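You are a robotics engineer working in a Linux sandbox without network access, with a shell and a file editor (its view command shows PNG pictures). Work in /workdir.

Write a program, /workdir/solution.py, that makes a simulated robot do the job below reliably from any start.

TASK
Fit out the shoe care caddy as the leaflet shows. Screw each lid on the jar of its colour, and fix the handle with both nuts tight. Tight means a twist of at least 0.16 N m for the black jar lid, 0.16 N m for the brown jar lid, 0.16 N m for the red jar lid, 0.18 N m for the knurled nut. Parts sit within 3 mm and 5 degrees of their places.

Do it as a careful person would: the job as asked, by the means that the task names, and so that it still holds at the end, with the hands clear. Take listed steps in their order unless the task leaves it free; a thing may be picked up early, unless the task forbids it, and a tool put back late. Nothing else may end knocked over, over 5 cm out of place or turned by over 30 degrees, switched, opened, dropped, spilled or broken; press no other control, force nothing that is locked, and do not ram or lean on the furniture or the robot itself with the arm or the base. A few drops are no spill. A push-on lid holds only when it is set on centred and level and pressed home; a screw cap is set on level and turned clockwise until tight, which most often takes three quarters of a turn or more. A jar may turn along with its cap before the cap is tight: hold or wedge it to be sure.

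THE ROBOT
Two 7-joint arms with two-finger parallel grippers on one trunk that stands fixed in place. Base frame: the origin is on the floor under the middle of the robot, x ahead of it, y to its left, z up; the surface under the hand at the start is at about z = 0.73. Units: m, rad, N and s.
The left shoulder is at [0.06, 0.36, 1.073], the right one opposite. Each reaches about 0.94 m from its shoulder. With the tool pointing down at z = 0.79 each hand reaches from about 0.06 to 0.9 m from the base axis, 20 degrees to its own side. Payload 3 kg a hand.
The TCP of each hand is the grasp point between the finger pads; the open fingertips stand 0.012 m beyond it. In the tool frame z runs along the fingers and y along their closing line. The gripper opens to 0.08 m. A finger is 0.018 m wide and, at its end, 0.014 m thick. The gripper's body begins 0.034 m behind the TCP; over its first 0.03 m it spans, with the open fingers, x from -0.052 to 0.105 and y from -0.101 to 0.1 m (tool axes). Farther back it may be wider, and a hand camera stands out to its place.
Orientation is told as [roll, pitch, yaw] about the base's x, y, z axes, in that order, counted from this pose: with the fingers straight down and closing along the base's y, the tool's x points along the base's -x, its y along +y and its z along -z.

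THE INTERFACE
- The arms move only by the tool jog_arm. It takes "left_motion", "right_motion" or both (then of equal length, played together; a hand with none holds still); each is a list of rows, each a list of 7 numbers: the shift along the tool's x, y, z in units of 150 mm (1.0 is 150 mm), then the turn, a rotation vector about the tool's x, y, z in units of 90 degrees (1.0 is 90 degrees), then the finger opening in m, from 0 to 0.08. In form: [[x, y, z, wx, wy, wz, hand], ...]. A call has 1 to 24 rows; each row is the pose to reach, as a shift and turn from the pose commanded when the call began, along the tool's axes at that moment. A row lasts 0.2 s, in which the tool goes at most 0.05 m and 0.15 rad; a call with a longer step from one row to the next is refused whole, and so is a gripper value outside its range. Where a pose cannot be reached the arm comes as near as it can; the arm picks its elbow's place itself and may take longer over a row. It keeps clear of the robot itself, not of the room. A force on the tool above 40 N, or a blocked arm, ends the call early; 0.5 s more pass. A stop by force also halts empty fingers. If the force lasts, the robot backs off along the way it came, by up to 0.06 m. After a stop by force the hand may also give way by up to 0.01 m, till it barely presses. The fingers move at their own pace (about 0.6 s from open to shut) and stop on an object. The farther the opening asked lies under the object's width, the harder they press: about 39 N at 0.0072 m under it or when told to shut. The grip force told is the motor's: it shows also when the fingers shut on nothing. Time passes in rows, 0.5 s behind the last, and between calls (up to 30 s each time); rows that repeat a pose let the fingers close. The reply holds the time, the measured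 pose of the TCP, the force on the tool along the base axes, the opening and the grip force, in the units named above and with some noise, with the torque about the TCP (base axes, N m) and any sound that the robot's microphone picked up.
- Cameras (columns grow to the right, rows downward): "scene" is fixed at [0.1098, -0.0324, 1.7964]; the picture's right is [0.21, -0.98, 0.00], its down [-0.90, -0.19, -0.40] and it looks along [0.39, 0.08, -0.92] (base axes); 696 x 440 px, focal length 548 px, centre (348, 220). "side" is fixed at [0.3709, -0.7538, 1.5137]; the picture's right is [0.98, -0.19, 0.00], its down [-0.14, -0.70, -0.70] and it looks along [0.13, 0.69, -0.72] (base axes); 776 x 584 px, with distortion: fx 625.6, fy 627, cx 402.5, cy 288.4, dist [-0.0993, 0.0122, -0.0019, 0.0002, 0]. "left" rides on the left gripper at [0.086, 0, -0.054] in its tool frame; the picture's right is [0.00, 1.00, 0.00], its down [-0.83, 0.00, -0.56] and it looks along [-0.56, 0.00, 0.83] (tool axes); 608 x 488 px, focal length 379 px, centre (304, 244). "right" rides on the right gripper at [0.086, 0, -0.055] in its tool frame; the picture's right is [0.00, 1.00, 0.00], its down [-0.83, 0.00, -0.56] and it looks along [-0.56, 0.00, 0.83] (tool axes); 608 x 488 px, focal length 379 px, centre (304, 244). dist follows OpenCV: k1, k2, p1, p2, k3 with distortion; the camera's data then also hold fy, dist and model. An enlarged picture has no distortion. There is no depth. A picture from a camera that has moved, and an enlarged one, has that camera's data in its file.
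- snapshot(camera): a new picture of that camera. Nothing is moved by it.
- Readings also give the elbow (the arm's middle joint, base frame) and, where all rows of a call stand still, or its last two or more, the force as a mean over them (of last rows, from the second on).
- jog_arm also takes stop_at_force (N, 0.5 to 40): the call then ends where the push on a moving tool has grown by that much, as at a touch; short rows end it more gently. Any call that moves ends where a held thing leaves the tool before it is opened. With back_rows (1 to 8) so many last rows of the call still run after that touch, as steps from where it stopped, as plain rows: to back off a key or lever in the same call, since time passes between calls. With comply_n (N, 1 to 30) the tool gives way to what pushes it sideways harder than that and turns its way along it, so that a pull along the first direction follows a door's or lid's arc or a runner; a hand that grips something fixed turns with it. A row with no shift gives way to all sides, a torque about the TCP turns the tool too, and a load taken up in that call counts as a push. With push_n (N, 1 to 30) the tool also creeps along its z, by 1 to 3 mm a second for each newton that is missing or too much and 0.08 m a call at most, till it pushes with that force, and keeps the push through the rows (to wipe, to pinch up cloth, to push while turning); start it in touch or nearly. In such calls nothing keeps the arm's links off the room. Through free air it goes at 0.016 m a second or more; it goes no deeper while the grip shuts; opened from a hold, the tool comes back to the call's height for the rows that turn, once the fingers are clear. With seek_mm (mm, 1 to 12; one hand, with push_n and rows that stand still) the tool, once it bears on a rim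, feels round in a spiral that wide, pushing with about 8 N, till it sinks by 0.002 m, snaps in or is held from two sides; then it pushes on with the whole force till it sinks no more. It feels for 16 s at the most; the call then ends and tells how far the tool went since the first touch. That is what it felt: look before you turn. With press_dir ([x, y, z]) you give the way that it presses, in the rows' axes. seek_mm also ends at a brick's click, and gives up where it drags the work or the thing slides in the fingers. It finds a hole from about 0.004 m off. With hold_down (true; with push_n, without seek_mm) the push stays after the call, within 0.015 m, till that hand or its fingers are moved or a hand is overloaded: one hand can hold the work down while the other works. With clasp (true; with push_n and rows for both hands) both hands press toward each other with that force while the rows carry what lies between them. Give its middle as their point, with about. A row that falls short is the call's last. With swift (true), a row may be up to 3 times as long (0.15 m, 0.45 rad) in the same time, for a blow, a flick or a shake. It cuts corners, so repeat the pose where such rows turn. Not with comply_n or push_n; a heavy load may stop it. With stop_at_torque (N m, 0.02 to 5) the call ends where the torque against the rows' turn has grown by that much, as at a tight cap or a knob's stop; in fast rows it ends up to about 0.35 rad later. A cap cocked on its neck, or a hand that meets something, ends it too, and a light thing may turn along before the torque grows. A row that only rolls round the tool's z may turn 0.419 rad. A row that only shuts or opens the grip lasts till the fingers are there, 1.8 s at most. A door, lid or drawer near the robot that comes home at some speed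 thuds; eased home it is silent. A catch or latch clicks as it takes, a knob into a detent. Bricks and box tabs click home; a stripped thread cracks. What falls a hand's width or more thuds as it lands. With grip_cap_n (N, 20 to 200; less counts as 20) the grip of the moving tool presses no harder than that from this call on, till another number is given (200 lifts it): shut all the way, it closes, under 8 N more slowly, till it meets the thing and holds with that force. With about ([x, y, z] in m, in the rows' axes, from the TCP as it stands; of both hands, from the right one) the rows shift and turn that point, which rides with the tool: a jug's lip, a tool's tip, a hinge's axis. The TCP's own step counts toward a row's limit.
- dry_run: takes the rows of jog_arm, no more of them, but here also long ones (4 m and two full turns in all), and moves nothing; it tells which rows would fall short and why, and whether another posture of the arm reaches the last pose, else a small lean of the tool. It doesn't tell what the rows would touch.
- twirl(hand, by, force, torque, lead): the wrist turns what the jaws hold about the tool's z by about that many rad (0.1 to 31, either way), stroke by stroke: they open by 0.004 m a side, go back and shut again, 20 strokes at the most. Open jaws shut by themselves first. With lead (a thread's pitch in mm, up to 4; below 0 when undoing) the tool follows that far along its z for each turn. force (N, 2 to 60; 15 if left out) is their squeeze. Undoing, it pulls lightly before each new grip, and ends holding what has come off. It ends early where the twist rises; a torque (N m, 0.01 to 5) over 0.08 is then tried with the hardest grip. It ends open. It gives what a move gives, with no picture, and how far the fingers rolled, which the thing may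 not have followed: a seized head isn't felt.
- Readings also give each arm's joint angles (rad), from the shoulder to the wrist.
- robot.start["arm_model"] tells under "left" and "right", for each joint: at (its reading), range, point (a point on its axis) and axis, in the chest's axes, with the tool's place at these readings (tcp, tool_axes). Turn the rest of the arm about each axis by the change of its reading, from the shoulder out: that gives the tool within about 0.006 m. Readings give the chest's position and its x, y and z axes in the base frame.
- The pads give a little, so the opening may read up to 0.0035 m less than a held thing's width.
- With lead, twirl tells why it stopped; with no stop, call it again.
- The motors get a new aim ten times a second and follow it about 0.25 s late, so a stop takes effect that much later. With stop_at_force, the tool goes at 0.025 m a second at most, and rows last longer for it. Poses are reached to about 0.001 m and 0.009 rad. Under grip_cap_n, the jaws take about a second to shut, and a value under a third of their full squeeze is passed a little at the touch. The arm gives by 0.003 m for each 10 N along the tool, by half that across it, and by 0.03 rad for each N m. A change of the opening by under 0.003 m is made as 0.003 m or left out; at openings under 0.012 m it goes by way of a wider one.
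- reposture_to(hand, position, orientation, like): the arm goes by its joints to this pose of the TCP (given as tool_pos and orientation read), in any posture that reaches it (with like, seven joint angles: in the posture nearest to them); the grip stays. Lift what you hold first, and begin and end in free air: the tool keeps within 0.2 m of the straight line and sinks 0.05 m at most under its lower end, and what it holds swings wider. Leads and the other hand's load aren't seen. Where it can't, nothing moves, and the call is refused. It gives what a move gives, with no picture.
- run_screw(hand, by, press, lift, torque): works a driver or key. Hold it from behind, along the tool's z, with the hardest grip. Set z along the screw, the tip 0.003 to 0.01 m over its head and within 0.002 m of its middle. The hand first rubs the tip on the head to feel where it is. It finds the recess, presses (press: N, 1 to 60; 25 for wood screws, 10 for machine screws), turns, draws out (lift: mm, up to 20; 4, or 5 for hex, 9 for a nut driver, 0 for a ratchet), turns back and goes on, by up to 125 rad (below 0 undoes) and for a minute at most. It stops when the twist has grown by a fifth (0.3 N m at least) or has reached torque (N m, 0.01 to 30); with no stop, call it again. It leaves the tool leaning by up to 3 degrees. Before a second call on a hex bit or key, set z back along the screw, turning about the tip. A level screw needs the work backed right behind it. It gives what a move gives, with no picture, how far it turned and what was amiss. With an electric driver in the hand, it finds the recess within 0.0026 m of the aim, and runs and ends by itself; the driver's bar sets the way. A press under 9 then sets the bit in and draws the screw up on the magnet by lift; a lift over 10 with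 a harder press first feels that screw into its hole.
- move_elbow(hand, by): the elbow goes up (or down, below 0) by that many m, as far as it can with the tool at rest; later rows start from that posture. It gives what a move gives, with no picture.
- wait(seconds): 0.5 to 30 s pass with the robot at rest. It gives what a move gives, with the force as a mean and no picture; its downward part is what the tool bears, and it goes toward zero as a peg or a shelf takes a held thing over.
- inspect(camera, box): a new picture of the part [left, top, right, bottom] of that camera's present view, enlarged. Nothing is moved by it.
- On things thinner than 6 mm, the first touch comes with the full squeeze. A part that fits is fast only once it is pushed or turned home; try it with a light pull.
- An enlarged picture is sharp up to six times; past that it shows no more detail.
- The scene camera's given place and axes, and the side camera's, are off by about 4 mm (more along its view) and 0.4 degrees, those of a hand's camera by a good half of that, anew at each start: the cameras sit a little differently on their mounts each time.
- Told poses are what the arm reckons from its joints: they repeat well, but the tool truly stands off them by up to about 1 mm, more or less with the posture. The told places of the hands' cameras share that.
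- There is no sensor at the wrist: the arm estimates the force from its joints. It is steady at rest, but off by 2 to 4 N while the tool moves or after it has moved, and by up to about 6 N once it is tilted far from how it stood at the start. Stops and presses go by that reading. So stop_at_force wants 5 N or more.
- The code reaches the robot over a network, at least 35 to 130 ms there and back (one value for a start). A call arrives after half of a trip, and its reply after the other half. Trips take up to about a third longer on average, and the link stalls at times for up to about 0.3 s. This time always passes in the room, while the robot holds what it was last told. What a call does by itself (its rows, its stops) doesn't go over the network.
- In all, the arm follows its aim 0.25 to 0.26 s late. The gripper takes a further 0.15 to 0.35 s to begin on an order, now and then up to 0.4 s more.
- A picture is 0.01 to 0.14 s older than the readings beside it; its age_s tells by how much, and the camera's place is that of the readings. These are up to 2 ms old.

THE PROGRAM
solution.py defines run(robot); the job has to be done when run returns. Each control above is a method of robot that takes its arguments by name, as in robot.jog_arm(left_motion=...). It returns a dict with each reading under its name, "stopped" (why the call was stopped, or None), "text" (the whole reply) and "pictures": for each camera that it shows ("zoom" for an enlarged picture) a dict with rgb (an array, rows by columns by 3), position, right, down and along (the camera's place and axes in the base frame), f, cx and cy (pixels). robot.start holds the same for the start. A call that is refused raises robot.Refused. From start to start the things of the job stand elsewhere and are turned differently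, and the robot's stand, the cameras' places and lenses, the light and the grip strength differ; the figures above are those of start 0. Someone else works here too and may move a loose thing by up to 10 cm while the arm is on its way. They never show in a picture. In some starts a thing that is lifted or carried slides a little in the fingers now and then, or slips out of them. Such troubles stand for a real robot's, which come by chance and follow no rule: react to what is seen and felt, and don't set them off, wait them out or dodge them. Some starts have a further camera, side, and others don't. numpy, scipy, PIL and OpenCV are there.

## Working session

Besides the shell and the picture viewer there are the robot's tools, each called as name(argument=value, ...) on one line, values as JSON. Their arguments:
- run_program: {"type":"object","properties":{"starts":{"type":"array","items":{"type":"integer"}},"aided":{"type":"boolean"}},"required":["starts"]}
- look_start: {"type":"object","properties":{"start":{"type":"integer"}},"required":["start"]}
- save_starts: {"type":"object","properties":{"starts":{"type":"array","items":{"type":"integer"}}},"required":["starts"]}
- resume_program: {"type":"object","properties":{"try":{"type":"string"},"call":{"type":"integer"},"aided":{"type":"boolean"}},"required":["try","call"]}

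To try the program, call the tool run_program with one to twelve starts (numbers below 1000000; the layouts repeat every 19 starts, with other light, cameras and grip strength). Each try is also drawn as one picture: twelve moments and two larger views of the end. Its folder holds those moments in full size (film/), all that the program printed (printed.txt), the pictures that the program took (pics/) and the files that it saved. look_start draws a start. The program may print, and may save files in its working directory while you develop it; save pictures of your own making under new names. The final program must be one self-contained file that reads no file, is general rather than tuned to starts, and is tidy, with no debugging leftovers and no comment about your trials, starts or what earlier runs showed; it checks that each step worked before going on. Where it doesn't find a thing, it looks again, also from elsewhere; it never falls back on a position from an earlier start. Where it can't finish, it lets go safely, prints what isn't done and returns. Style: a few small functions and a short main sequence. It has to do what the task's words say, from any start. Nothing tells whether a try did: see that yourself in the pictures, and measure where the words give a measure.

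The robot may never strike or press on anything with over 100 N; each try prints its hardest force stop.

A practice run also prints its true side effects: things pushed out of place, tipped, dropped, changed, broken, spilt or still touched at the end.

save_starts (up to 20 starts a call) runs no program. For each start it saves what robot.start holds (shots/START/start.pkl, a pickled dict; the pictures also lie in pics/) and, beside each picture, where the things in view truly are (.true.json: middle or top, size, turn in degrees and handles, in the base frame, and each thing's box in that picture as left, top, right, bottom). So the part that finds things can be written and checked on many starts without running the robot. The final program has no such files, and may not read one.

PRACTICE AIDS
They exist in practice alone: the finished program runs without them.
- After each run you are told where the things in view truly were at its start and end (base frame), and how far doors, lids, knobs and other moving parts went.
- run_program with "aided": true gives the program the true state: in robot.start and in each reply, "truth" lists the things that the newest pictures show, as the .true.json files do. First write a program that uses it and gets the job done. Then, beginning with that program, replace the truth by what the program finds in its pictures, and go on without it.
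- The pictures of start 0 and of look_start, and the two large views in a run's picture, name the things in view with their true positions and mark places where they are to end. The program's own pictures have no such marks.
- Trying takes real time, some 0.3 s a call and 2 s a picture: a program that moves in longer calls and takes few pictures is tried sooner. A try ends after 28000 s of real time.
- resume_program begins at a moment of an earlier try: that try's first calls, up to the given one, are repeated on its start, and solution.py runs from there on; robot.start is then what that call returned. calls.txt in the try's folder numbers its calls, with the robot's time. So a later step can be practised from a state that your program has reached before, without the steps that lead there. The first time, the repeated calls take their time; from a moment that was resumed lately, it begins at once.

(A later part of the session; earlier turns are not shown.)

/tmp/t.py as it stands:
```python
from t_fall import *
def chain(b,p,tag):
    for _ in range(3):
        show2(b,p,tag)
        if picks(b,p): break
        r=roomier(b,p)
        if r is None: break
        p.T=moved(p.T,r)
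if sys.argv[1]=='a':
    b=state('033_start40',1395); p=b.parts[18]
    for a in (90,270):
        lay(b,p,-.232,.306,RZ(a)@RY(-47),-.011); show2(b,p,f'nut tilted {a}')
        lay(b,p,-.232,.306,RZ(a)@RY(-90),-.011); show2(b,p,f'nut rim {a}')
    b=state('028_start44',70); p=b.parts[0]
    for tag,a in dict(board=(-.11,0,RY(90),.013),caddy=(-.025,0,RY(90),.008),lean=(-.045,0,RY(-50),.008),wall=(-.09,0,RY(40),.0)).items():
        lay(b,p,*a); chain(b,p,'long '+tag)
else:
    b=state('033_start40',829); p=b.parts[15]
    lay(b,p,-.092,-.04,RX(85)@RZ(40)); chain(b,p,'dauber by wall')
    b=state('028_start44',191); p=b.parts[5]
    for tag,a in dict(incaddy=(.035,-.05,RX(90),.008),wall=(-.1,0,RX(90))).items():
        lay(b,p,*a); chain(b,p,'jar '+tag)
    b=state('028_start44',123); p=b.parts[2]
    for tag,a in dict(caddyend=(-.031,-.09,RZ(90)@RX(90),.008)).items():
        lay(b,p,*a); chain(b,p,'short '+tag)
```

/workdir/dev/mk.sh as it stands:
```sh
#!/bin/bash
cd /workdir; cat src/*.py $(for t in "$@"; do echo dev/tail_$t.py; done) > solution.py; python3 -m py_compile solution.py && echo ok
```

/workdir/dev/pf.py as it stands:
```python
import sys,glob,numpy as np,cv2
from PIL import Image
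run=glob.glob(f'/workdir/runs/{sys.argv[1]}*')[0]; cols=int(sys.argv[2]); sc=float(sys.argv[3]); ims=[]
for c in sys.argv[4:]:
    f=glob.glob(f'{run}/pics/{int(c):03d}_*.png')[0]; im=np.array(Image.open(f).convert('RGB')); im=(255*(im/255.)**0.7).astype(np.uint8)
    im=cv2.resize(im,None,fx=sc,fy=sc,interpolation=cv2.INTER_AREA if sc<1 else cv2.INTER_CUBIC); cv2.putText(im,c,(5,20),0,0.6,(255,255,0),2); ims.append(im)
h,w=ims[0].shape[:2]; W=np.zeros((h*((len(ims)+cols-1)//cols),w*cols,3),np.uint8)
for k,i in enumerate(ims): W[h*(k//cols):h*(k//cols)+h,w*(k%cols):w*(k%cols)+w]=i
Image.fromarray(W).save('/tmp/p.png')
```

```bash
cd /workdir; rm dev/resume.txt; grep -v "fit \|look" runs/045_start134/log.txt | sed -n '14,100p' | cut -c1-200; grep "fit CADDY" runs/045_start134/log.txt
```

```text
   review short divider [-0. -0.  0.] [ 0.  0. -0.]
   review short divider [-0.  0.  0.] [ 0.  0. -0.]
   review black jar [-0. -0.  0.] [ 0.2  0.1 -0. ]
   review brown jar [ 0. -0.  0.] [ 0.2  0.1 -0. ]
   review red jar [-0.  0. -0.] [ 0.2  0.1 -0. ]
   review black lid [-0.5  0.5 -0. ] [ 0. -0.  0.]
   review brown lid [-0.7  0.3 -0.1] [ 0.  0. -0.]
   review red lid [ 0.1  1.2 -0.1] [ 0. -0.  0.]
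   review sponge [-0.8  1.6  0.4] [-0.2 -0.1 -0.1]
   review brush [-0.2  1.6  0.2] [-0.1 -0.1 -0. ]
   review dauber block [-0.  1. -0.] [-0. -0.  0.]
   review black dauber [-0.1  0.7  0.1] [-0.  0.  0.]
   review brown dauber [-0.2  1.1  0.1] [-0.  0.  0.]
   review red dauber [-0.3  1.1  0.1] [-0.  0.  0.]
   review handle [ 0.  0. -0.] [ 0.  0. -0.]
   review nut [0. 0. 0.] [ 0.2  0.1 -0. ]
STATE 832 handle
## handle: 0.0 mm and 0.0 degrees off its place
STATE 832 nut
## nut: 0.0 mm and 0.2 degrees off its place
STATE 832 nut
 #833 repos r t=1562 [ 550.8 -167.7  970.4] [ 0.   0.  -1.1] F [ 0  0 -1] op=39.1  
 #834 jog_a r t=1564 [ 549.8 -167.7  950. ] [ 0.   0.  -1.1] F [-1 -1 -1] op=39.1  
 #836 repos r t=1566 [ 623.1 -202.   970.3] [0.  0.5 0. ] F [-1  1  1] op=39.1  
 #837 jog_a r t=1567 [ 622.  -201.6  949.7] [-0.01  0.5  -0.  ] F [-1 -1  0] op=39.1  
 #839 repos r t=1569 [ 529.1 -202.2  970.3] [0. 0. 0.] F [1 0 0] op=39.1  
 #840 jog_a r t=1570 [ 529.4 -201.5  949.6] [0. 0. 0.] F [-1  0  0] op=39.1  
 #842 repos r t=1573 [ 553.7 -237.3  970.4] [ 0.  -0.   1.2] F [ 0  0 -1] op=39.1  
 #843 jog_a r t=1574 [ 553.8 -238.   950.3] [0.  0.  1.2] F [-1  1  0] op=39.1  
 #845 repos r t=1576 [ 582.2 -215.2  969.6] [0.  0.1 2.4] F [-1 -1  0] op=39.1  
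 #846 jog_a r t=1577 [ 583.3 -215.1  950.7] [0.  0.1 2.4] F [-1  0 -1] op=39.1  
  locate nut 0.12 [  59. -169.    7.] [ 0.03 -0.04  1.  ] 3s
  spot nut guess [  -0. -142.] reach 0.07 but [] -> 0.85 [  -6. -146.  142.] [ 0.87 -0.07  0.49] 23s
== nut right stand cost=2.0 hold=1.00 w=0.025 take [  -7. -148.  145.   26. -283.  701.] put False 36s
 #848 jog_a r t=1608 [ 582.9 -214.9  970. ] [0.  0.1 2.4] F [ 0 -1 -2] op=33.1  
 #849 repos r t=1611 [ 530.5 -221.7 1002.1] [-0.07 -0.27  0.71] F [ 0 -2  1] op=33.1  
 #850 jog_a r t=1612 [ 530.7 -221.7 1002. ] [-0.07 -0.27  0.71] F [ 0 -2  1] op=33.1  
 #852 jog_a r t=1613 [ 544.8 -215.3  943.4] [-0.07 -0.27  0.71] F [-1 -1  1] op=33.1  
 #854 jog_a r t=1617 [ 560.2 -207.4  886.9] [-0.07 -0.27  0.71] F [-2 -2  0] op=33.1 {'stop_at_force': 8} 
 #855 jog_a r t=1618 [ 560.  -207.1  887.4] [-0.08 -0.27  0.72] F [-1 -1  2] op=23.2  
   arch z [153. 152. 118. 110.  61.  61.  60.]
 #857 jog_a r t=1624 [408.9 -75.9 816.8] [0.08 0.49 0.11] F [-1 -1  0] op=23.2  
 #858 jog_a r t=1626 [381.  -61.  814.9] [0.   0.6  0.01] F [-1 -2 -1] op=23.2  
 #860 jog_a r t=1627 [380.6 -60.2 797.7] [-0.   0.6 -0. ] F [-2 -2  0] op=23.2  
 #862 jog_a r t=1630 [381.  -60.3 755.8] [0.   0.6  0.01] F [ 0 -2  0] op=23.2 {'stop_at_force': 10} stopped in row 11 (right hand): the force on the tool changed by as much as was asked; the commande
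 #863 jog_a r t=1632 [381.  -60.3 755.8] [0.   0.6  0.01] F [ 0 -2  0] op=33.1  
 #864 jog_a r t=1633 [409.3 -60.  796.7] [0.   0.6  0.01] F [ 0 -2  0] op=33.1  
 #866 jog_a r t=1634 [449.3 -60.7 854.5] [0.   0.6  0.01] F [-1 -1  0] op=33.1  
== nut right insert cost=1.7 hold=0.00 w=0.025 take [-185.   -1.   16. -126.   -8. 2891.] put [   0. -142.  153.   -4.    2. 2364.] 2s
 #868 jog_a r t=1637 [449.4 -60.7 970.9] [0.   0.6  0.01] F [-1 -1  0] op=39.1  
 #869 repos r t=1642 [371.8 -60.7 970.1] [-0.02  0.09  2.89] F [0 0 0] op=39.1  
 #870 jog_a r t=1643 [371.2 -60.2 876.5] [-0.01  0.09  2.89] F [-1 -1  1] op=39.1  
 #872 jog_a r t=1644 [377.3 -60.6 816.8] [-0.01  0.08  2.89] F [-1 -1  0] op=39.1  
 #874 jog_a r t=1648 [383.5 -60.2 757. ] [-0.01  0.08  2.88] F [0 0 1] op=39.1 {'stop_at_force': 8} 
 #875 jog_a r t=1649 [383.5 -60.3 757. ] [-0.02  0.08  2.88] F [0 0 1] op=24.4  
   arch z [ 58.  58.  72.  94. 139. 143. 161.]
 #877 jog_a r t=1655 [ 547.2 -169.9  902. ] [-0.    0.09  2.44] F [-2  0 -1] op=24.4  
 #878 jog_a r t=1657 [ 566.7 -200.1  919.5] [-0.01  0.08  2.36] F [-2  1 -2] op=24.4  
 #880 jog_a r t=1658 [ 567.9 -201.   919.2] [-0.    0.07  2.36] F [-2  0 -2] op=24.4  
 #882 jog_a r t=1659 [ 568.2 -200.1  918.9] [-0.    0.07  2.37] F [-2  0 -2] op=24.4  
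 #883 jog_a r t=1660 [ 566.9 -201.3  907. ] [-0.    0.07  2.37] F [-2 -1 -2] op=24.4  
 #884 jog_a r t=1661 [ 567.9 -200.2  905.8] [-0.01  0.06  2.36] F [-2 -1 -1] op=24.4  
 #885 jog_a r t=1662 [ 568.1 -201.4  905.8] [-0.01  0.08  2.37] F [-1  0 -1] op=24.4  
 #886 jog_a r t=1663 [ 568.  -201.7  894.8] [-0.    0.07  2.36] F [ 1 -2  1] op=24.2 {'stop_at_force': 10} 
 #887 jog_a r t=1665 [ 567.6 -200.8  893.9] [-0.01  0.06  2.36] F [-2 -2  0] op=32.2  
   height 5.8
 #889 jog_a r t=1666 [ 568.5 -202.5  895.7] [ 0.   -0.    2.36] F [-2 -2  0] op=32.2  
 #890 twirl r t=1686 [ 568.  -201.7  895. ] [0.   0.   0.51] F [ 1 -1 -1] Tz 0.15 op=38.4 {'by': 5.0} 
   height 5.3
 #892 jog_a r t=1687 [ 566.9 -202.5  894.1] [0.   0.   0.51] F [ 0 -1 -1] op=38.4  
 #893 twirl r t=1730 [ 566.2 -201.6  893.6] [0.   0.   0.94] F [-1 -1  0] Tz 0.12 op=38.4 {'by': 9.0} 
   height 3.7
 #895 jog_a r t=1731 [ 565.6 -203.8  892.9] [-0.   -0.    0.94] F [0 0 0] op=38.4  
 #896 twirl r t=1763 [ 565.8 -202.7  891.8] [ 0.    0.   -1.79] F [ 0 -2  0] Tz 0.23 op=37.3 {'by': 9.0} 
   height 2.0
 #898 jog_a r t=1764 [ 565.7 -201.5  891.7] [-0.   -0.   -1.78] F [-1 -2  0] op=37.3  
 #899 twirl r t=1806 [ 563.6 -204.5  891.4] [ 0.    0.   -1.37] F [-1 -2  1] Tz 0.2 op=37.3 {'by': 9.0} 
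   height 0.9
 #901 jog_a r t=1807 [ 562.8 -202.4  890.3] [-0.01  0.   -1.37] F [ 1 -2  0] op=37.3  
 #902 twirl r t=1844 [ 560.6 -205.   890.3] [-0.    0.   -0.34] F [-1  0  0] Tz -0.09 op=36.8 {'by': 9.0} the twist at the wrist rose to the torque asked for
   height 0.2
 #904 jog_a r t=1846 [ 560.3 -205.4  940.1] [-0.    0.   -0.34] F [-1 -2  0] op=36.8  
 #906 jog_a r t=1848 [ 561.  -204.4 1011. ] [-0.    0.   -0.34] F [-1 -1  1] op=36.8  
## nut: 1.3 mm and 0.0 degrees off its place
 #908 jog_a r t=1849 [ 561.1 -204.3 1010.9] [-0.    0.   -0.34] F [-1 -1  1] op=80.0  
 #909 repos r t=1852 [ 329.5 -660.5 1120.1] [ 0.  0. -0.] F [-1  0  0] op=80.0  
 #910 jog_a r t=1853 [ 330.  -659.5 1120.1] [-0.  0.  0.] F [0 0 0] op=80.0  
   fit CADDY n=5 r=2 share=0.84 [ 0.4 -0.   0.4 -1.8 -0.2 -0.2]
   fit CADDY n=5 r=2 share=0.84 [-0.3 -0.1 -0.5 -0.  -0.1  0.5]
   fit CADDY n=2 r=2 share=0.82 [ 0.3  0.1  0.1  0.3 -0.3 -0.4]
   fit CADDY n=1 r=2 share=0.88 [-0.5  0.2 -0.1  0.5  1.  -2.5]
   fit CADDY n=1 r=2 share=0.87 [-0.2 -0.6 -0.   0.7  1.   0.3]
   fit CADDY n=1 r=2 share=0.85 [-0.7 -0.4  0.2 -0.7 -0.4 -5. ]
   fit CADDY n=1 r=2 share=0.87 [-0.4 -0.7  0.3 -0.3  0.3 -2.2]
   fit CADDY n=1 r=2 share=0.91 [-1.1 -1.2 -0.1  0.3 -0.4 -6.7]
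   fit CADDY n=1 r=2 share=0.64 [  2.3  -1.9   0.    0.7  -0.2 -18.1]
   fit CADDY n=2 r=2 share=0.87 [-3.5  0.6  0.3 -2.4  0.6  7.3]
```

```bash
cd /workdir; ls dev/resume.txt 2>&1; rm -rf /tmp/src_046; cp -r src /tmp/src_046; dev/mk.sh; tail -3 solution.py
```

```text
ls: cannot access 'dev/resume.txt': No such file or directory
ok
        print(f"Stopping: {trouble}. Not done: {', '.join(part.name for part in bench.parts if not part.inside)}.")
    with contextlib.suppress(Trouble, robot.Refused):
        bench.use(None)
```

run_program(starts=[136,137,138,139,140,142])

```text
start 136: the program ran to its end; ended at 1989 s after 937 calls; force stops 0; side effects: none; picture: runs/046_start136/film.png
truly, at the start (base frame, m): long divider middle [0.391, -0.109, 0.763], turned -90.0 degrees; short divider middle [0.423, -0.314, 0.763], turned -90.0 degrees; short divider middle [0.423, -0.356, 0.763], turned -90.0 degrees; short divider middle [0.423, -0.398, 0.763], turned -90.0 degrees; black cream jar middle [0.619, 0.297, 0.762], turned -5.0 degrees; black cream dauber middle [0.338, -0.334, 0.789], turned -90.0 degrees; brown cream jar middle [0.466, 0.296, 0.762], turned -117.0 degrees; brown cream dauber middle [0.338, -0.389, 0.789], turned -90.0 degrees; red cream jar middle [0.29, 0.268, 0.762], turned -12.0 degrees; red cream dauber middle [0.338, -0.444, 0.789], turned -90.0 degrees; dauber block middle [0.513, -0.423, 0.763], turned 85.0 degrees; shine sponge middle [0.674, -0.277, 0.754], turned 90.0 degrees; horsehair brush middle [0.689, -0.166, 0.757], turned -43.0 degrees; caddy handle middle [0.314, -0.122, 0.748], turned -88.0 degrees; black jar lid middle [0.631, 0.173, 0.746], turned 179.0 degrees; brown jar lid middle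 [0.488, 0.136, 0.748], turned -90.0 degrees
truly, at the end (base frame, m): long divider middle [0.519, -0.104, 0.771], turned -90.0 degrees; short divider middle [0.486, -0.036, 0.771], turned -90.0 degrees; short divider middle [0.487, -0.104, 0.771], turned -90.0 degrees; short divider middle [0.487, -0.173, 0.771], turned -89.0 degrees; black cream jar middle [0.487, -0.001, 0.774], turned -167.0 degrees; black cream dauber middle [0.551, 0.015, 0.809], turned -134.0 degrees; brown cream jar middle [0.486, -0.07, 0.774], turned -162.0 degrees; brown cream dauber middle [0.551, -0.019, 0.809], turned -54.0 degrees; red cream jar middle [0.487, -0.138, 0.774], turned -64.0 degrees; red cream dauber middle [0.552, -0.053, 0.809], turned -43.0 degrees; dauber block middle [0.551, -0.019, 0.771], turned 90.0 degrees; shine sponge middle [0.487, -0.209, 0.773], turned 90.0 degrees; horsehair brush middle [0.552, -0.157, 0.771], turned 90.0 degrees; caddy handle middle [0.517, -0.104, 0.866], turned -90.0 degrees; black jar lid middle [0.487, -0.001, 0.795], turned 124.0 degrees; brown jar lid middle [0.486, -0.07, 0.795], turned 26.0 degrees
long divider: 0.8 mm and 0.2 degrees off its place
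short divider: 1.5 mm and 0.3 degrees off its place
short divider: 1.3 mm and 0.5 degrees off its place
short divider: 1.7 mm and 0.2 degrees off its place
the black jar is not where it should be
black jar: 0.2 mm and 0.1 degrees off its place
brown jar: 0.5 mm and 0.1 degrees off its place
the fingers met something on their way to the red jar
the fingers met something on their way to the red jar
the red jar is not where it should be
red jar: 0.5 mm and 0.1 degrees off its place
black lid: 0.6 mm and 0.0 degrees off its place
brown lid: 0.7 mm and 0.0 degrees off its place
red lid: 0.8 mm and 0.0 degrees off its place
sponge: 1.0 mm and 0.4 degrees off its place
brush: 0.2 mm and 0.1 degrees off its place
dauber block: 0.8 mm and 0.0 degrees off its place
black dauber: 1.5 mm and 0.0 degrees off its place
brown dauber: 1.6 mm and 0.0 degrees off its place
red dauber: 1.4 mm and 0.0 degrees off its place
brown lid: 0.7 mm and 0.0 degrees off its place
handle: 0.6 mm and 0.1 degrees off its place
nut: 0.8 mm and 0.0 degrees off its place
nut: 0.9 mm and 0.0 degrees off its place

start 137: the program ran to its end; ended at 35 s after 25 calls; force stops 0; side effects: none; picture: runs/046_start137/film.png
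truly, at the start (base frame, m): long divider middle [0.441, 0.091, 0.763], turned -90.0 degrees; short divider middle [0.473, -0.114, 0.763], turned -90.0 degrees; short divider middle [0.473, -0.156, 0.763], turned -90.0 degrees; short divider middle [0.473, -0.198, 0.763], turned -90.0 degrees; black cream jar middle [0.698, 0.459, 0.76], turned 4.0 degrees; black cream dauber middle [0.388, -0.134, 0.789], turned -90.0 degrees; brown cream jar middle [0.525, 0.469, 0.766], turned -107.0 degrees; brown cream dauber middle [0.388, -0.189, 0.789], turned -90.0 degrees; red cream jar middle [0.358, 0.403, 0.766], turned -88.0 degrees; red cream dauber middle [0.388, -0.244, 0.789], turned -90.0 degrees; dauber block middle [0.558, -0.154, 0.763], turned -90.0 degrees; shine sponge middle [0.715, 0.049, 0.754], turned 52.0 degrees; horsehair brush middle [0.692, -0.261, 0.761], turned 15.0 degrees; caddy handle middle [0.385, 0.091, 0.748], turned -90.0 degrees; black jar lid middle [0.651, 0.324, 0.748], turned -172.0 degrees; brown jar lid middle [0.542, 0.294, 0.748], turned -13.0 degrees
truly, at the end (base frame, m): long divider middle [0.441, 0.091, 0.763], turned -90.0 degrees; short divider middle [0.473, -0.114, 0.763], turned -90.0 degrees; short divider middle [0.473, -0.156, 0.763], turned -90.0 degrees; short divider middle [0.473, -0.198, 0.763], turned -90.0 degrees; black cream jar middle [0.698, 0.459, 0.76], turned 4.0 degrees; black cream dauber middle [0.388, -0.134, 0.789], turned -90.0 degrees; brown cream jar middle [0.525, 0.469, 0.766], turned -107.0 degrees; brown cream dauber middle [0.388, -0.189, 0.789], turned -90.0 degrees; red cream jar middle [0.358, 0.403, 0.766], turned -88.0 degrees; red cream dauber middle [0.388, -0.244, 0.789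], turned -90.0 degrees; dauber block middle [0.558, -0.154, 0.763], turned -90.0 degrees; shine sponge middle [0.715, 0.049, 0.754], turned 52.0 degrees; horsehair brush middle [0.692, -0.261, 0.761], turned 15.0 degrees; caddy handle middle [0.385, 0.091, 0.748], turned -90.0 degrees; black jar lid middle [0.651, 0.324, 0.748], turned -172.0 degrees; brown jar lid middle [0.542, 0.294, 0.748], turned -13.0 degrees
Stopping: the right camera does not agree with itself about the caddy. Not done: long divider, short divider, short divider, short divider, black jar, brown jar, red jar, black lid, brown lid, red lid, sponge, brush, dauber block, black dauber, brown dauber, red dauber, handle, nut, nut.

start 138: the program ran to its end; ended at 2366 s after 1179 calls; force stops 0; side effects: none; picture: runs/046_start138/film.png
truly, at the start (base frame, m): long divider middle [0.391, 0.041, 0.763], turned -90.0 degrees; short divider middle [0.423, -0.164, 0.763], turned -90.0 degrees; short divider middle [0.423, -0.206, 0.763], turned -90.0 degrees; short divider middle [0.423, -0.248, 0.763], turned -90.0 degrees; black cream jar middle [0.64, 0.364, 0.761], turned 17.0 degrees; black cream dauber middle [0.338, -0.184, 0.789], turned -90.0 degrees; brown cream jar middle [0.53, 0.4, 0.766], turned -108.0 degrees; brown cream dauber middle [0.338, -0.239, 0.789], turned -90.0 degrees; red cream jar middle [0.398, 0.386, 0.766], turned -90.0 degrees; red cream dauber middle [0.338, -0.294, 0.789], turned -90.0 degrees; dauber block middle [0.616, -0.314, 0.763], turned 173.0 degrees; shine sponge middle [0.64, -0.228, 0.762], turned 136.0 degrees; horsehair brush middle [0.445, -0.321, 0.763], turned 172.0 degrees; caddy handle middle [0.335, 0.041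, 0.748], turned -90.0 degrees; black jar lid middle [0.614, 0.27, 0.748], turned -169.0 degrees; brown jar lid middle [0.488, 0.286, 0.748], turned -90.0 degrees
truly, at the end (base frame, m): long divider middle [0.521, 0.04, 0.771], turned -90.0 degrees; short divider middle [0.489, -0.029, 0.771], turned -91.0 degrees; short divider middle [0.489, 0.04, 0.771], turned -91.0 degrees; short divider middle [0.489, 0.109, 0.771], turned -90.0 degrees; black cream jar middle [0.488, 0.144, 0.774], turned 96.0 degrees; black cream dauber middle [0.338, -0.184, 0.789], turned -90.0 degrees; brown cream jar middle [0.489, 0.075, 0.774], turned -43.0 degrees; brown cream dauber middle [0.338, -0.239, 0.789], turned -90.0 degrees; red cream jar middle [0.488, 0.006, 0.774], turned 118.0 degrees; red cream dauber middle [0.338, -0.294, 0.789], turned -90.0 degrees; dauber block middle [0.616, -0.314, 0.763], turned 173.0 degrees; shine sponge middle [0.366, -0.036, 0.778], turned 163.0 degrees; horsehair brush middle [0.445, -0.321, 0.763], turned 172.0 degrees; caddy handle middle [0.335, 0.041, 0.748], turned -90.0 degrees; black jar lid middle [0.488, 0.144, 0.794], turned 165.0 degrees; brown jar lid middle [0.489, 0.075, 0.795], turned -155.0 degrees
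long divider: 0.4 mm and 0.1 degrees off its place
short divider: 1.2 mm and 0.8 degrees off its place
short divider: 1.8 mm and 0.6 degrees off its place
short divider: 1.6 mm and 0.3 degrees off its place
black jar: 1.3 mm and 0.0 degrees off its place
brown jar: 0.6 mm and 0.0 degrees off its place
red jar: 0.4 mm and 0.0 degrees off its place
black lid: 0.9 mm and 0.0 degrees off its place
brown lid: 0.2 mm and 0.0 degrees off its place
red lid: 0.4 mm and 0.0 degrees off its place
the sponge is not where it should be
the sponge is not to be seen
the sponge is not to be seen
Stopping: the sponge could not be fitted. Not done: sponge, brush, dauber block, black dauber, brown dauber, red dauber, handle, nut, nut.

start 139: the program ran to its end; ended at 1726 s after 868 calls; force stops 0; side effects: none; picture: runs/046_start139/film.png
truly, at the start (base frame, m): long divider middle [0.441, 0.041, 0.763], turned -90.0 degrees; short divider middle [0.473, -0.164, 0.763], turned -90.0 degrees; short divider middle [0.473, -0.206, 0.763], turned -90.0 degrees; short divider middle [0.473, -0.248, 0.763], turned -90.0 degrees; black cream jar middle [0.64, 0.371, 0.766], turned 178.0 degrees; black cream dauber middle [0.388, -0.184, 0.789], turned -90.0 degrees; brown cream jar middle [0.549, 0.429, 0.766], turned 11.0 degrees; brown cream dauber middle [0.388, -0.239, 0.789], turned -90.0 degrees; red cream jar middle [0.462, 0.371, 0.766], turned 77.0 degrees; red cream dauber middle [0.388, -0.294, 0.789], turned -90.0 degrees; dauber block middle [0.624, -0.219, 0.763], turned 153.0 degrees; shine sponge middle [0.712, 0.059, 0.754], turned -148.0 degrees; horsehair brush middle [0.573, -0.311, 0.763], turned 0.0 degrees; caddy handle middle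 [0.385, 0.041, 0.748], turned -90.0 degrees; black jar lid middle [0.689, 0.216, 0.744], turned -103.0 degrees; brown jar lid middle [0.53, 0.278, 0.748], turned -122.0 degrees
truly, at the end (base frame, m): long divider middle [0.566, 0.043, 0.771], turned -90.0 degrees; short divider middle [0.534, 0.044, 0.771], turned -90.0 degrees; short divider middle [0.534, 0.112, 0.771], turned -90.0 degrees; short divider middle [0.534, -0.025, 0.771], turned -90.0 degrees; black cream jar middle [0.534, 0.147, 0.774], turned -43.0 degrees; black cream dauber middle [0.601, 0.162, 0.809], turned -46.0 degrees; brown cream jar middle [0.533, 0.078, 0.774], turned -118.0 degrees; brown cream dauber middle [0.6, 0.129, 0.809], turned -65.0 degrees; red cream jar middle [0.533, 0.008, 0.774], turned -101.0 degrees; red cream dauber middle [0.599, 0.096, 0.809], turned -57.0 degrees; dauber block middle [0.6, 0.129, 0.771], turned -90.0 degrees; shine sponge middle [0.535, -0.06, 0.773], turned 90.0 degrees; horsehair brush middle [0.598, -0.009, 0.771], turned 90.0 degrees; caddy handle middle [0.565, 0.044, 0.866], turned -90.0 degrees; black jar lid middle [0.534, 0.147, 0.795], turned -179.0 degrees; brown jar lid middle [0.533, 0.078, 0.795], turned -35.0 degrees
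long divider: 0.4 mm and 0.2 degrees off its place
short divider: 1.0 mm and 0.3 degrees off its place
short divider: 1.1 mm and 0.2 degrees off its place
short divider: 1.3 mm and 0.2 degrees off its place
black jar: 0.8 mm and 0.0 degrees off its place
brown jar: 0.9 mm and 0.1 degrees off its place
red jar: 0.5 mm and 0.1 degrees off its place
black lid: 0.1 mm and 0.0 degrees off its place
brown lid: 0.8 mm and 0.0 degrees off its place
red lid: 0.7 mm and 0.0 degrees off its place
sponge: 1.6 mm and 0.3 degrees off its place
brush: 0.5 mm and 0.1 degrees off its place
dauber block: 0.8 mm and 0.2 degrees off its place
black dauber: 1.8 mm and 0.0 degrees off its place
brown dauber: 1.1 mm and 0.0 degrees off its place
red dauber: 0.7 mm and 0.0 degrees off its place
handle: 1.3 mm and 0.0 degrees off its place
nut: 0.8 mm and 0.0 degrees off its place
nut: 0.5 mm and 0.0 degrees off its place

start 140: the program ran to its end; ended at 1752 s after 808 calls; force stops 0; side effects: none; picture: runs/046_start140/film.png
truly, at the start (base frame, m): long divider middle [0.341, -0.109, 0.763], turned -90.0 degrees; short divider middle [0.373, -0.314, 0.763], turned -90.0 degrees; short divider middle [0.373, -0.356, 0.763], turned -90.0 degrees; short divider middle [0.373, -0.398, 0.763], turned -90.0 degrees; black cream jar middle [0.532, 0.195, 0.766], turned -90.0 degrees; black cream dauber middle [0.288, -0.334, 0.789], turned -90.0 degrees; brown cream jar middle [0.438, 0.236, 0.766], turned -90.0 degrees; brown cream dauber middle [0.288, -0.389, 0.789], turned -90.0 degrees; red cream jar middle [0.257, 0.268, 0.766], turned 175.0 degrees; red cream dauber middle [0.288, -0.444, 0.789], turned -90.0 degrees; dauber block middle [0.639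, -0.243, 0.752], turned 90.0 degrees; shine sponge middle [0.489, -0.367, 0.765], turned -39.0 degrees; horsehair brush middle [0.473, -0.461, 0.763], turned 0.0 degrees; caddy handle middle [0.285, -0.109, 0.748], turned -90.0 degrees; black jar lid middle [0.592, 0.095, 0.743], turned 112.0 degrees; brown jar lid middle [0.448, 0.113, 0.748], turned 75.0 degrees
truly, at the end (base frame, m): long divider middle [0.469, -0.11, 0.771], turned -92.0 degrees; short divider middle [0.439, -0.04, 0.771], turned 89.0 degrees; short divider middle [0.437, -0.109, 0.771], turned -91.0 degrees; short divider middle [0.435, -0.177, 0.771], turned -92.0 degrees; black cream jar middle [0.44, -0.005, 0.774], turned 109.0 degrees; black cream dauber middle [0.505, 0.008, 0.809], turned -153.0 degrees; brown cream jar middle [0.438, -0.074, 0.774], turned -27.0 degrees; brown cream dauber middle [0.504, -0.025, 0.809], turned -33.0 degrees; red cream jar middle [0.437, -0.142, 0.774], turned -50.0 degrees; red cream dauber middle [0.504, -0.058, 0.809], turned -37.0 degrees; dauber block middle [0.504, -0.025, 0.771], turned 88.0 degrees; shine sponge middle [0.434, -0.212, 0.773], turned 0.0 degrees; horsehair brush middle [0.501, -0.162, 0.771], turned 88.0 degrees; caddy handle middle [0.467, -0.109, 0.866], turned -92.0 degrees; black jar lid middle [0.44, -0.005, 0.795], turned 73.0 degrees; brown jar lid middle [0.438, -0.074, 0.795], turned 2.0 degrees
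long divider: 0.2 mm and 0.2 degrees off its place
short divider: 1.4 mm and 0.2 degrees off its place
short divider: 1.4 mm and 0.2 degrees off its place
short divider: 1.4 mm and 0.1 degrees off its place
the fingers did not close on the black jar
black jar: 1.5 mm and 0.0 degrees off its place
brown jar: 0.6 mm and 0.0 degrees off its place
red jar: 0.3 mm and 0.1 degrees off its place
black lid: 0.8 mm and 0.0 degrees off its place
brown lid: 0.6 mm and 0.0 degrees off its place
red lid: 0.3 mm and 0.0 degrees off its place
sponge: 0.8 mm and 0.4 degrees off its place
brush: 0.7 mm and 0.1 degrees off its place
dauber block: 0.4 mm and 0.3 degrees off its place
black dauber: 0.6 mm and 0.0 degrees off its place
brown dauber: 0.6 mm and 0.0 degrees off its place
red dauber: 0.9 mm and 0.0 degrees off its place
handle: 1.4 mm and 0.1 degrees off its place
nut: 0.4 mm and 0.0 degrees off its place
nut: 0.6 mm and 0.0 degrees off its place

start 142: the program ran to its end; ended at 1787 s after 831 calls; force stops 0; side effects: none; picture: runs/046_start142/film.png
truly, at the start (base frame, m): long divider middle [0.341, -0.109, 0.763], turned -90.0 degrees; short divider middle [0.373, -0.314, 0.763], turned -90.0 degrees; short divider middle [0.373, -0.356, 0.763], turned -90.0 degrees; short divider middle [0.373, -0.398, 0.763], turned -90.0 degrees; black cream jar middle [0.558, 0.26, 0.766], turned 57.0 degrees; black cream dauber middle [0.288, -0.334, 0.789], turned -90.0 degrees; brown cream jar middle [0.438, 0.236, 0.766], turned -90.0 degrees; brown cream dauber middle [0.288, -0.389, 0.789], turned -90.0 degrees; red cream jar middle [0.348, 0.236, 0.766], turned -90.0 degrees; red cream dauber middle [0.288, -0.444, 0.789], turned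 -90.0 degrees; dauber block middle [0.458, -0.354, 0.763], turned -90.0 degrees; shine sponge middle [0.543, -0.384, 0.765], turned -143.0 degrees; horsehair brush middle [0.473, -0.461, 0.763], turned 0.0 degrees; caddy handle middle [0.285, -0.109, 0.748], turned -90.0 degrees; black jar lid middle [0.533, 0.116, 0.748], turned -109.0 degrees; brown jar lid middle [0.586, -0.046, 0.744], turned 78.0 degrees
truly, at the end (base frame, m): long divider middle [0.465, -0.107, 0.771], turned -91.0 degrees; short divider middle [0.433, -0.038, 0.771], turned 89.0 degrees; short divider middle [0.432, -0.107, 0.771], turned -91.0 degrees; short divider middle [0.431, -0.176, 0.771], turned -91.0 degrees; black cream jar middle [0.433, -0.003, 0.774], turned -177.0 degrees; black cream dauber middle [0.501, 0.012, 0.809], turned -153.0 degrees; brown cream jar middle [0.433, -0.072, 0.774], turned 3.0 degrees; brown cream dauber middle [0.5, -0.022, 0.809], turned -50.0 degrees; red cream jar middle [0.431, -0.141, 0.774], turned 40.0 degrees; red cream dauber middle [0.499, -0.054, 0.809], turned -26.0 degrees; dauber block middle [0.5, -0.021, 0.771], turned -92.0 degrees; shine sponge middle [0.432, -0.213, 0.773], turned -93.0 degrees; horsehair brush middle [0.496, -0.16, 0.771], turned 89.0 degrees; caddy handle middle [0.463, -0.107, 0.866], turned -91.0 degrees; black jar lid middle [0.433, -0.003, 0.795], turned -142.0 degrees; brown jar lid middle [0.433, -0.072, 0.795], turned 86.0 degrees
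long divider: 0.3 mm and 0.2 degrees off its place
short divider: 1.4 mm and 0.3 degrees off its place
short divider: 0.8 mm and 0.7 degrees off its place
short divider: 0.9 mm and 0.1 degrees off its place
black jar: 0.2 mm and 0.0 degrees off its place
brown jar: 0.9 mm and 0.0 degrees off its place
the fingers did not close on the red jar
red jar: 0.6 mm and 0.0 degrees off its place
black lid: 0.6 mm and 0.0 degrees off its place
brown lid: 0.6 mm and 0.0 degrees off its place
red lid: 0.5 mm and 0.0 degrees off its place
sponge: 1.5 mm and 0.7 degrees off its place
brush: 0.4 mm and 0.3 degrees off its place
dauber block: 0.5 mm and 0.5 degrees off its place
black dauber: 1.4 mm and 0.0 degrees off its place
brown dauber: 0.2 mm and 0.0 degrees off its place
red dauber: 0.7 mm and 0.0 degrees off its place
handle: 0.8 mm and 0.2 degrees off its place
nut: 0.8 mm and 0.0 degrees off its place
nut: 0.7 mm and 0.0 degrees off its place
```

```bash
cd /workdir; ls runs/046_start137/pics | grep png | tr '\n' ' '; cat runs/046_start137/calls.txt | tr '\n' ';'; python3 dev/pf.py 046_start137 3 0.8 $(ls runs/046_start137/pics | grep '_right.png' | sed 's/_.*//' | sed 1d)
```

```text
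000_left.png 000_right.png 000_scene.png 000_side.png 008_right.png 012_right.png 015_right.png 019_right.png 022_right.png 026_right.png 1 1.1 s jog_arm;2 2.6 s reposture_to;3 3.6 s jog_arm;4 4.4 s jog_arm;5 6.1 s reposture_to;6 7.1 s jog_arm;7 7.2 s snapshot;8 12.8 s reposture_to;9 13.8 s jog_arm;10 13.8 s snapshot;11 16.1 s reposture_to;12 17.1 s jog_arm;13 17.2 s snapshot;14 19.3 s reposture_to;15 20.3 s jog_arm;16 20.4 s snapshot;17 23.0 s reposture_to;18 23.9 s jog_arm;19 24.1 s snapshot;20 26.4 s reposture_to;21 27.4 s jog_arm;22 27.5 s snapshot;23 31.0 s jog_arm;24 34.4 s reposture_to;25 35.4 s jog_arm;
```

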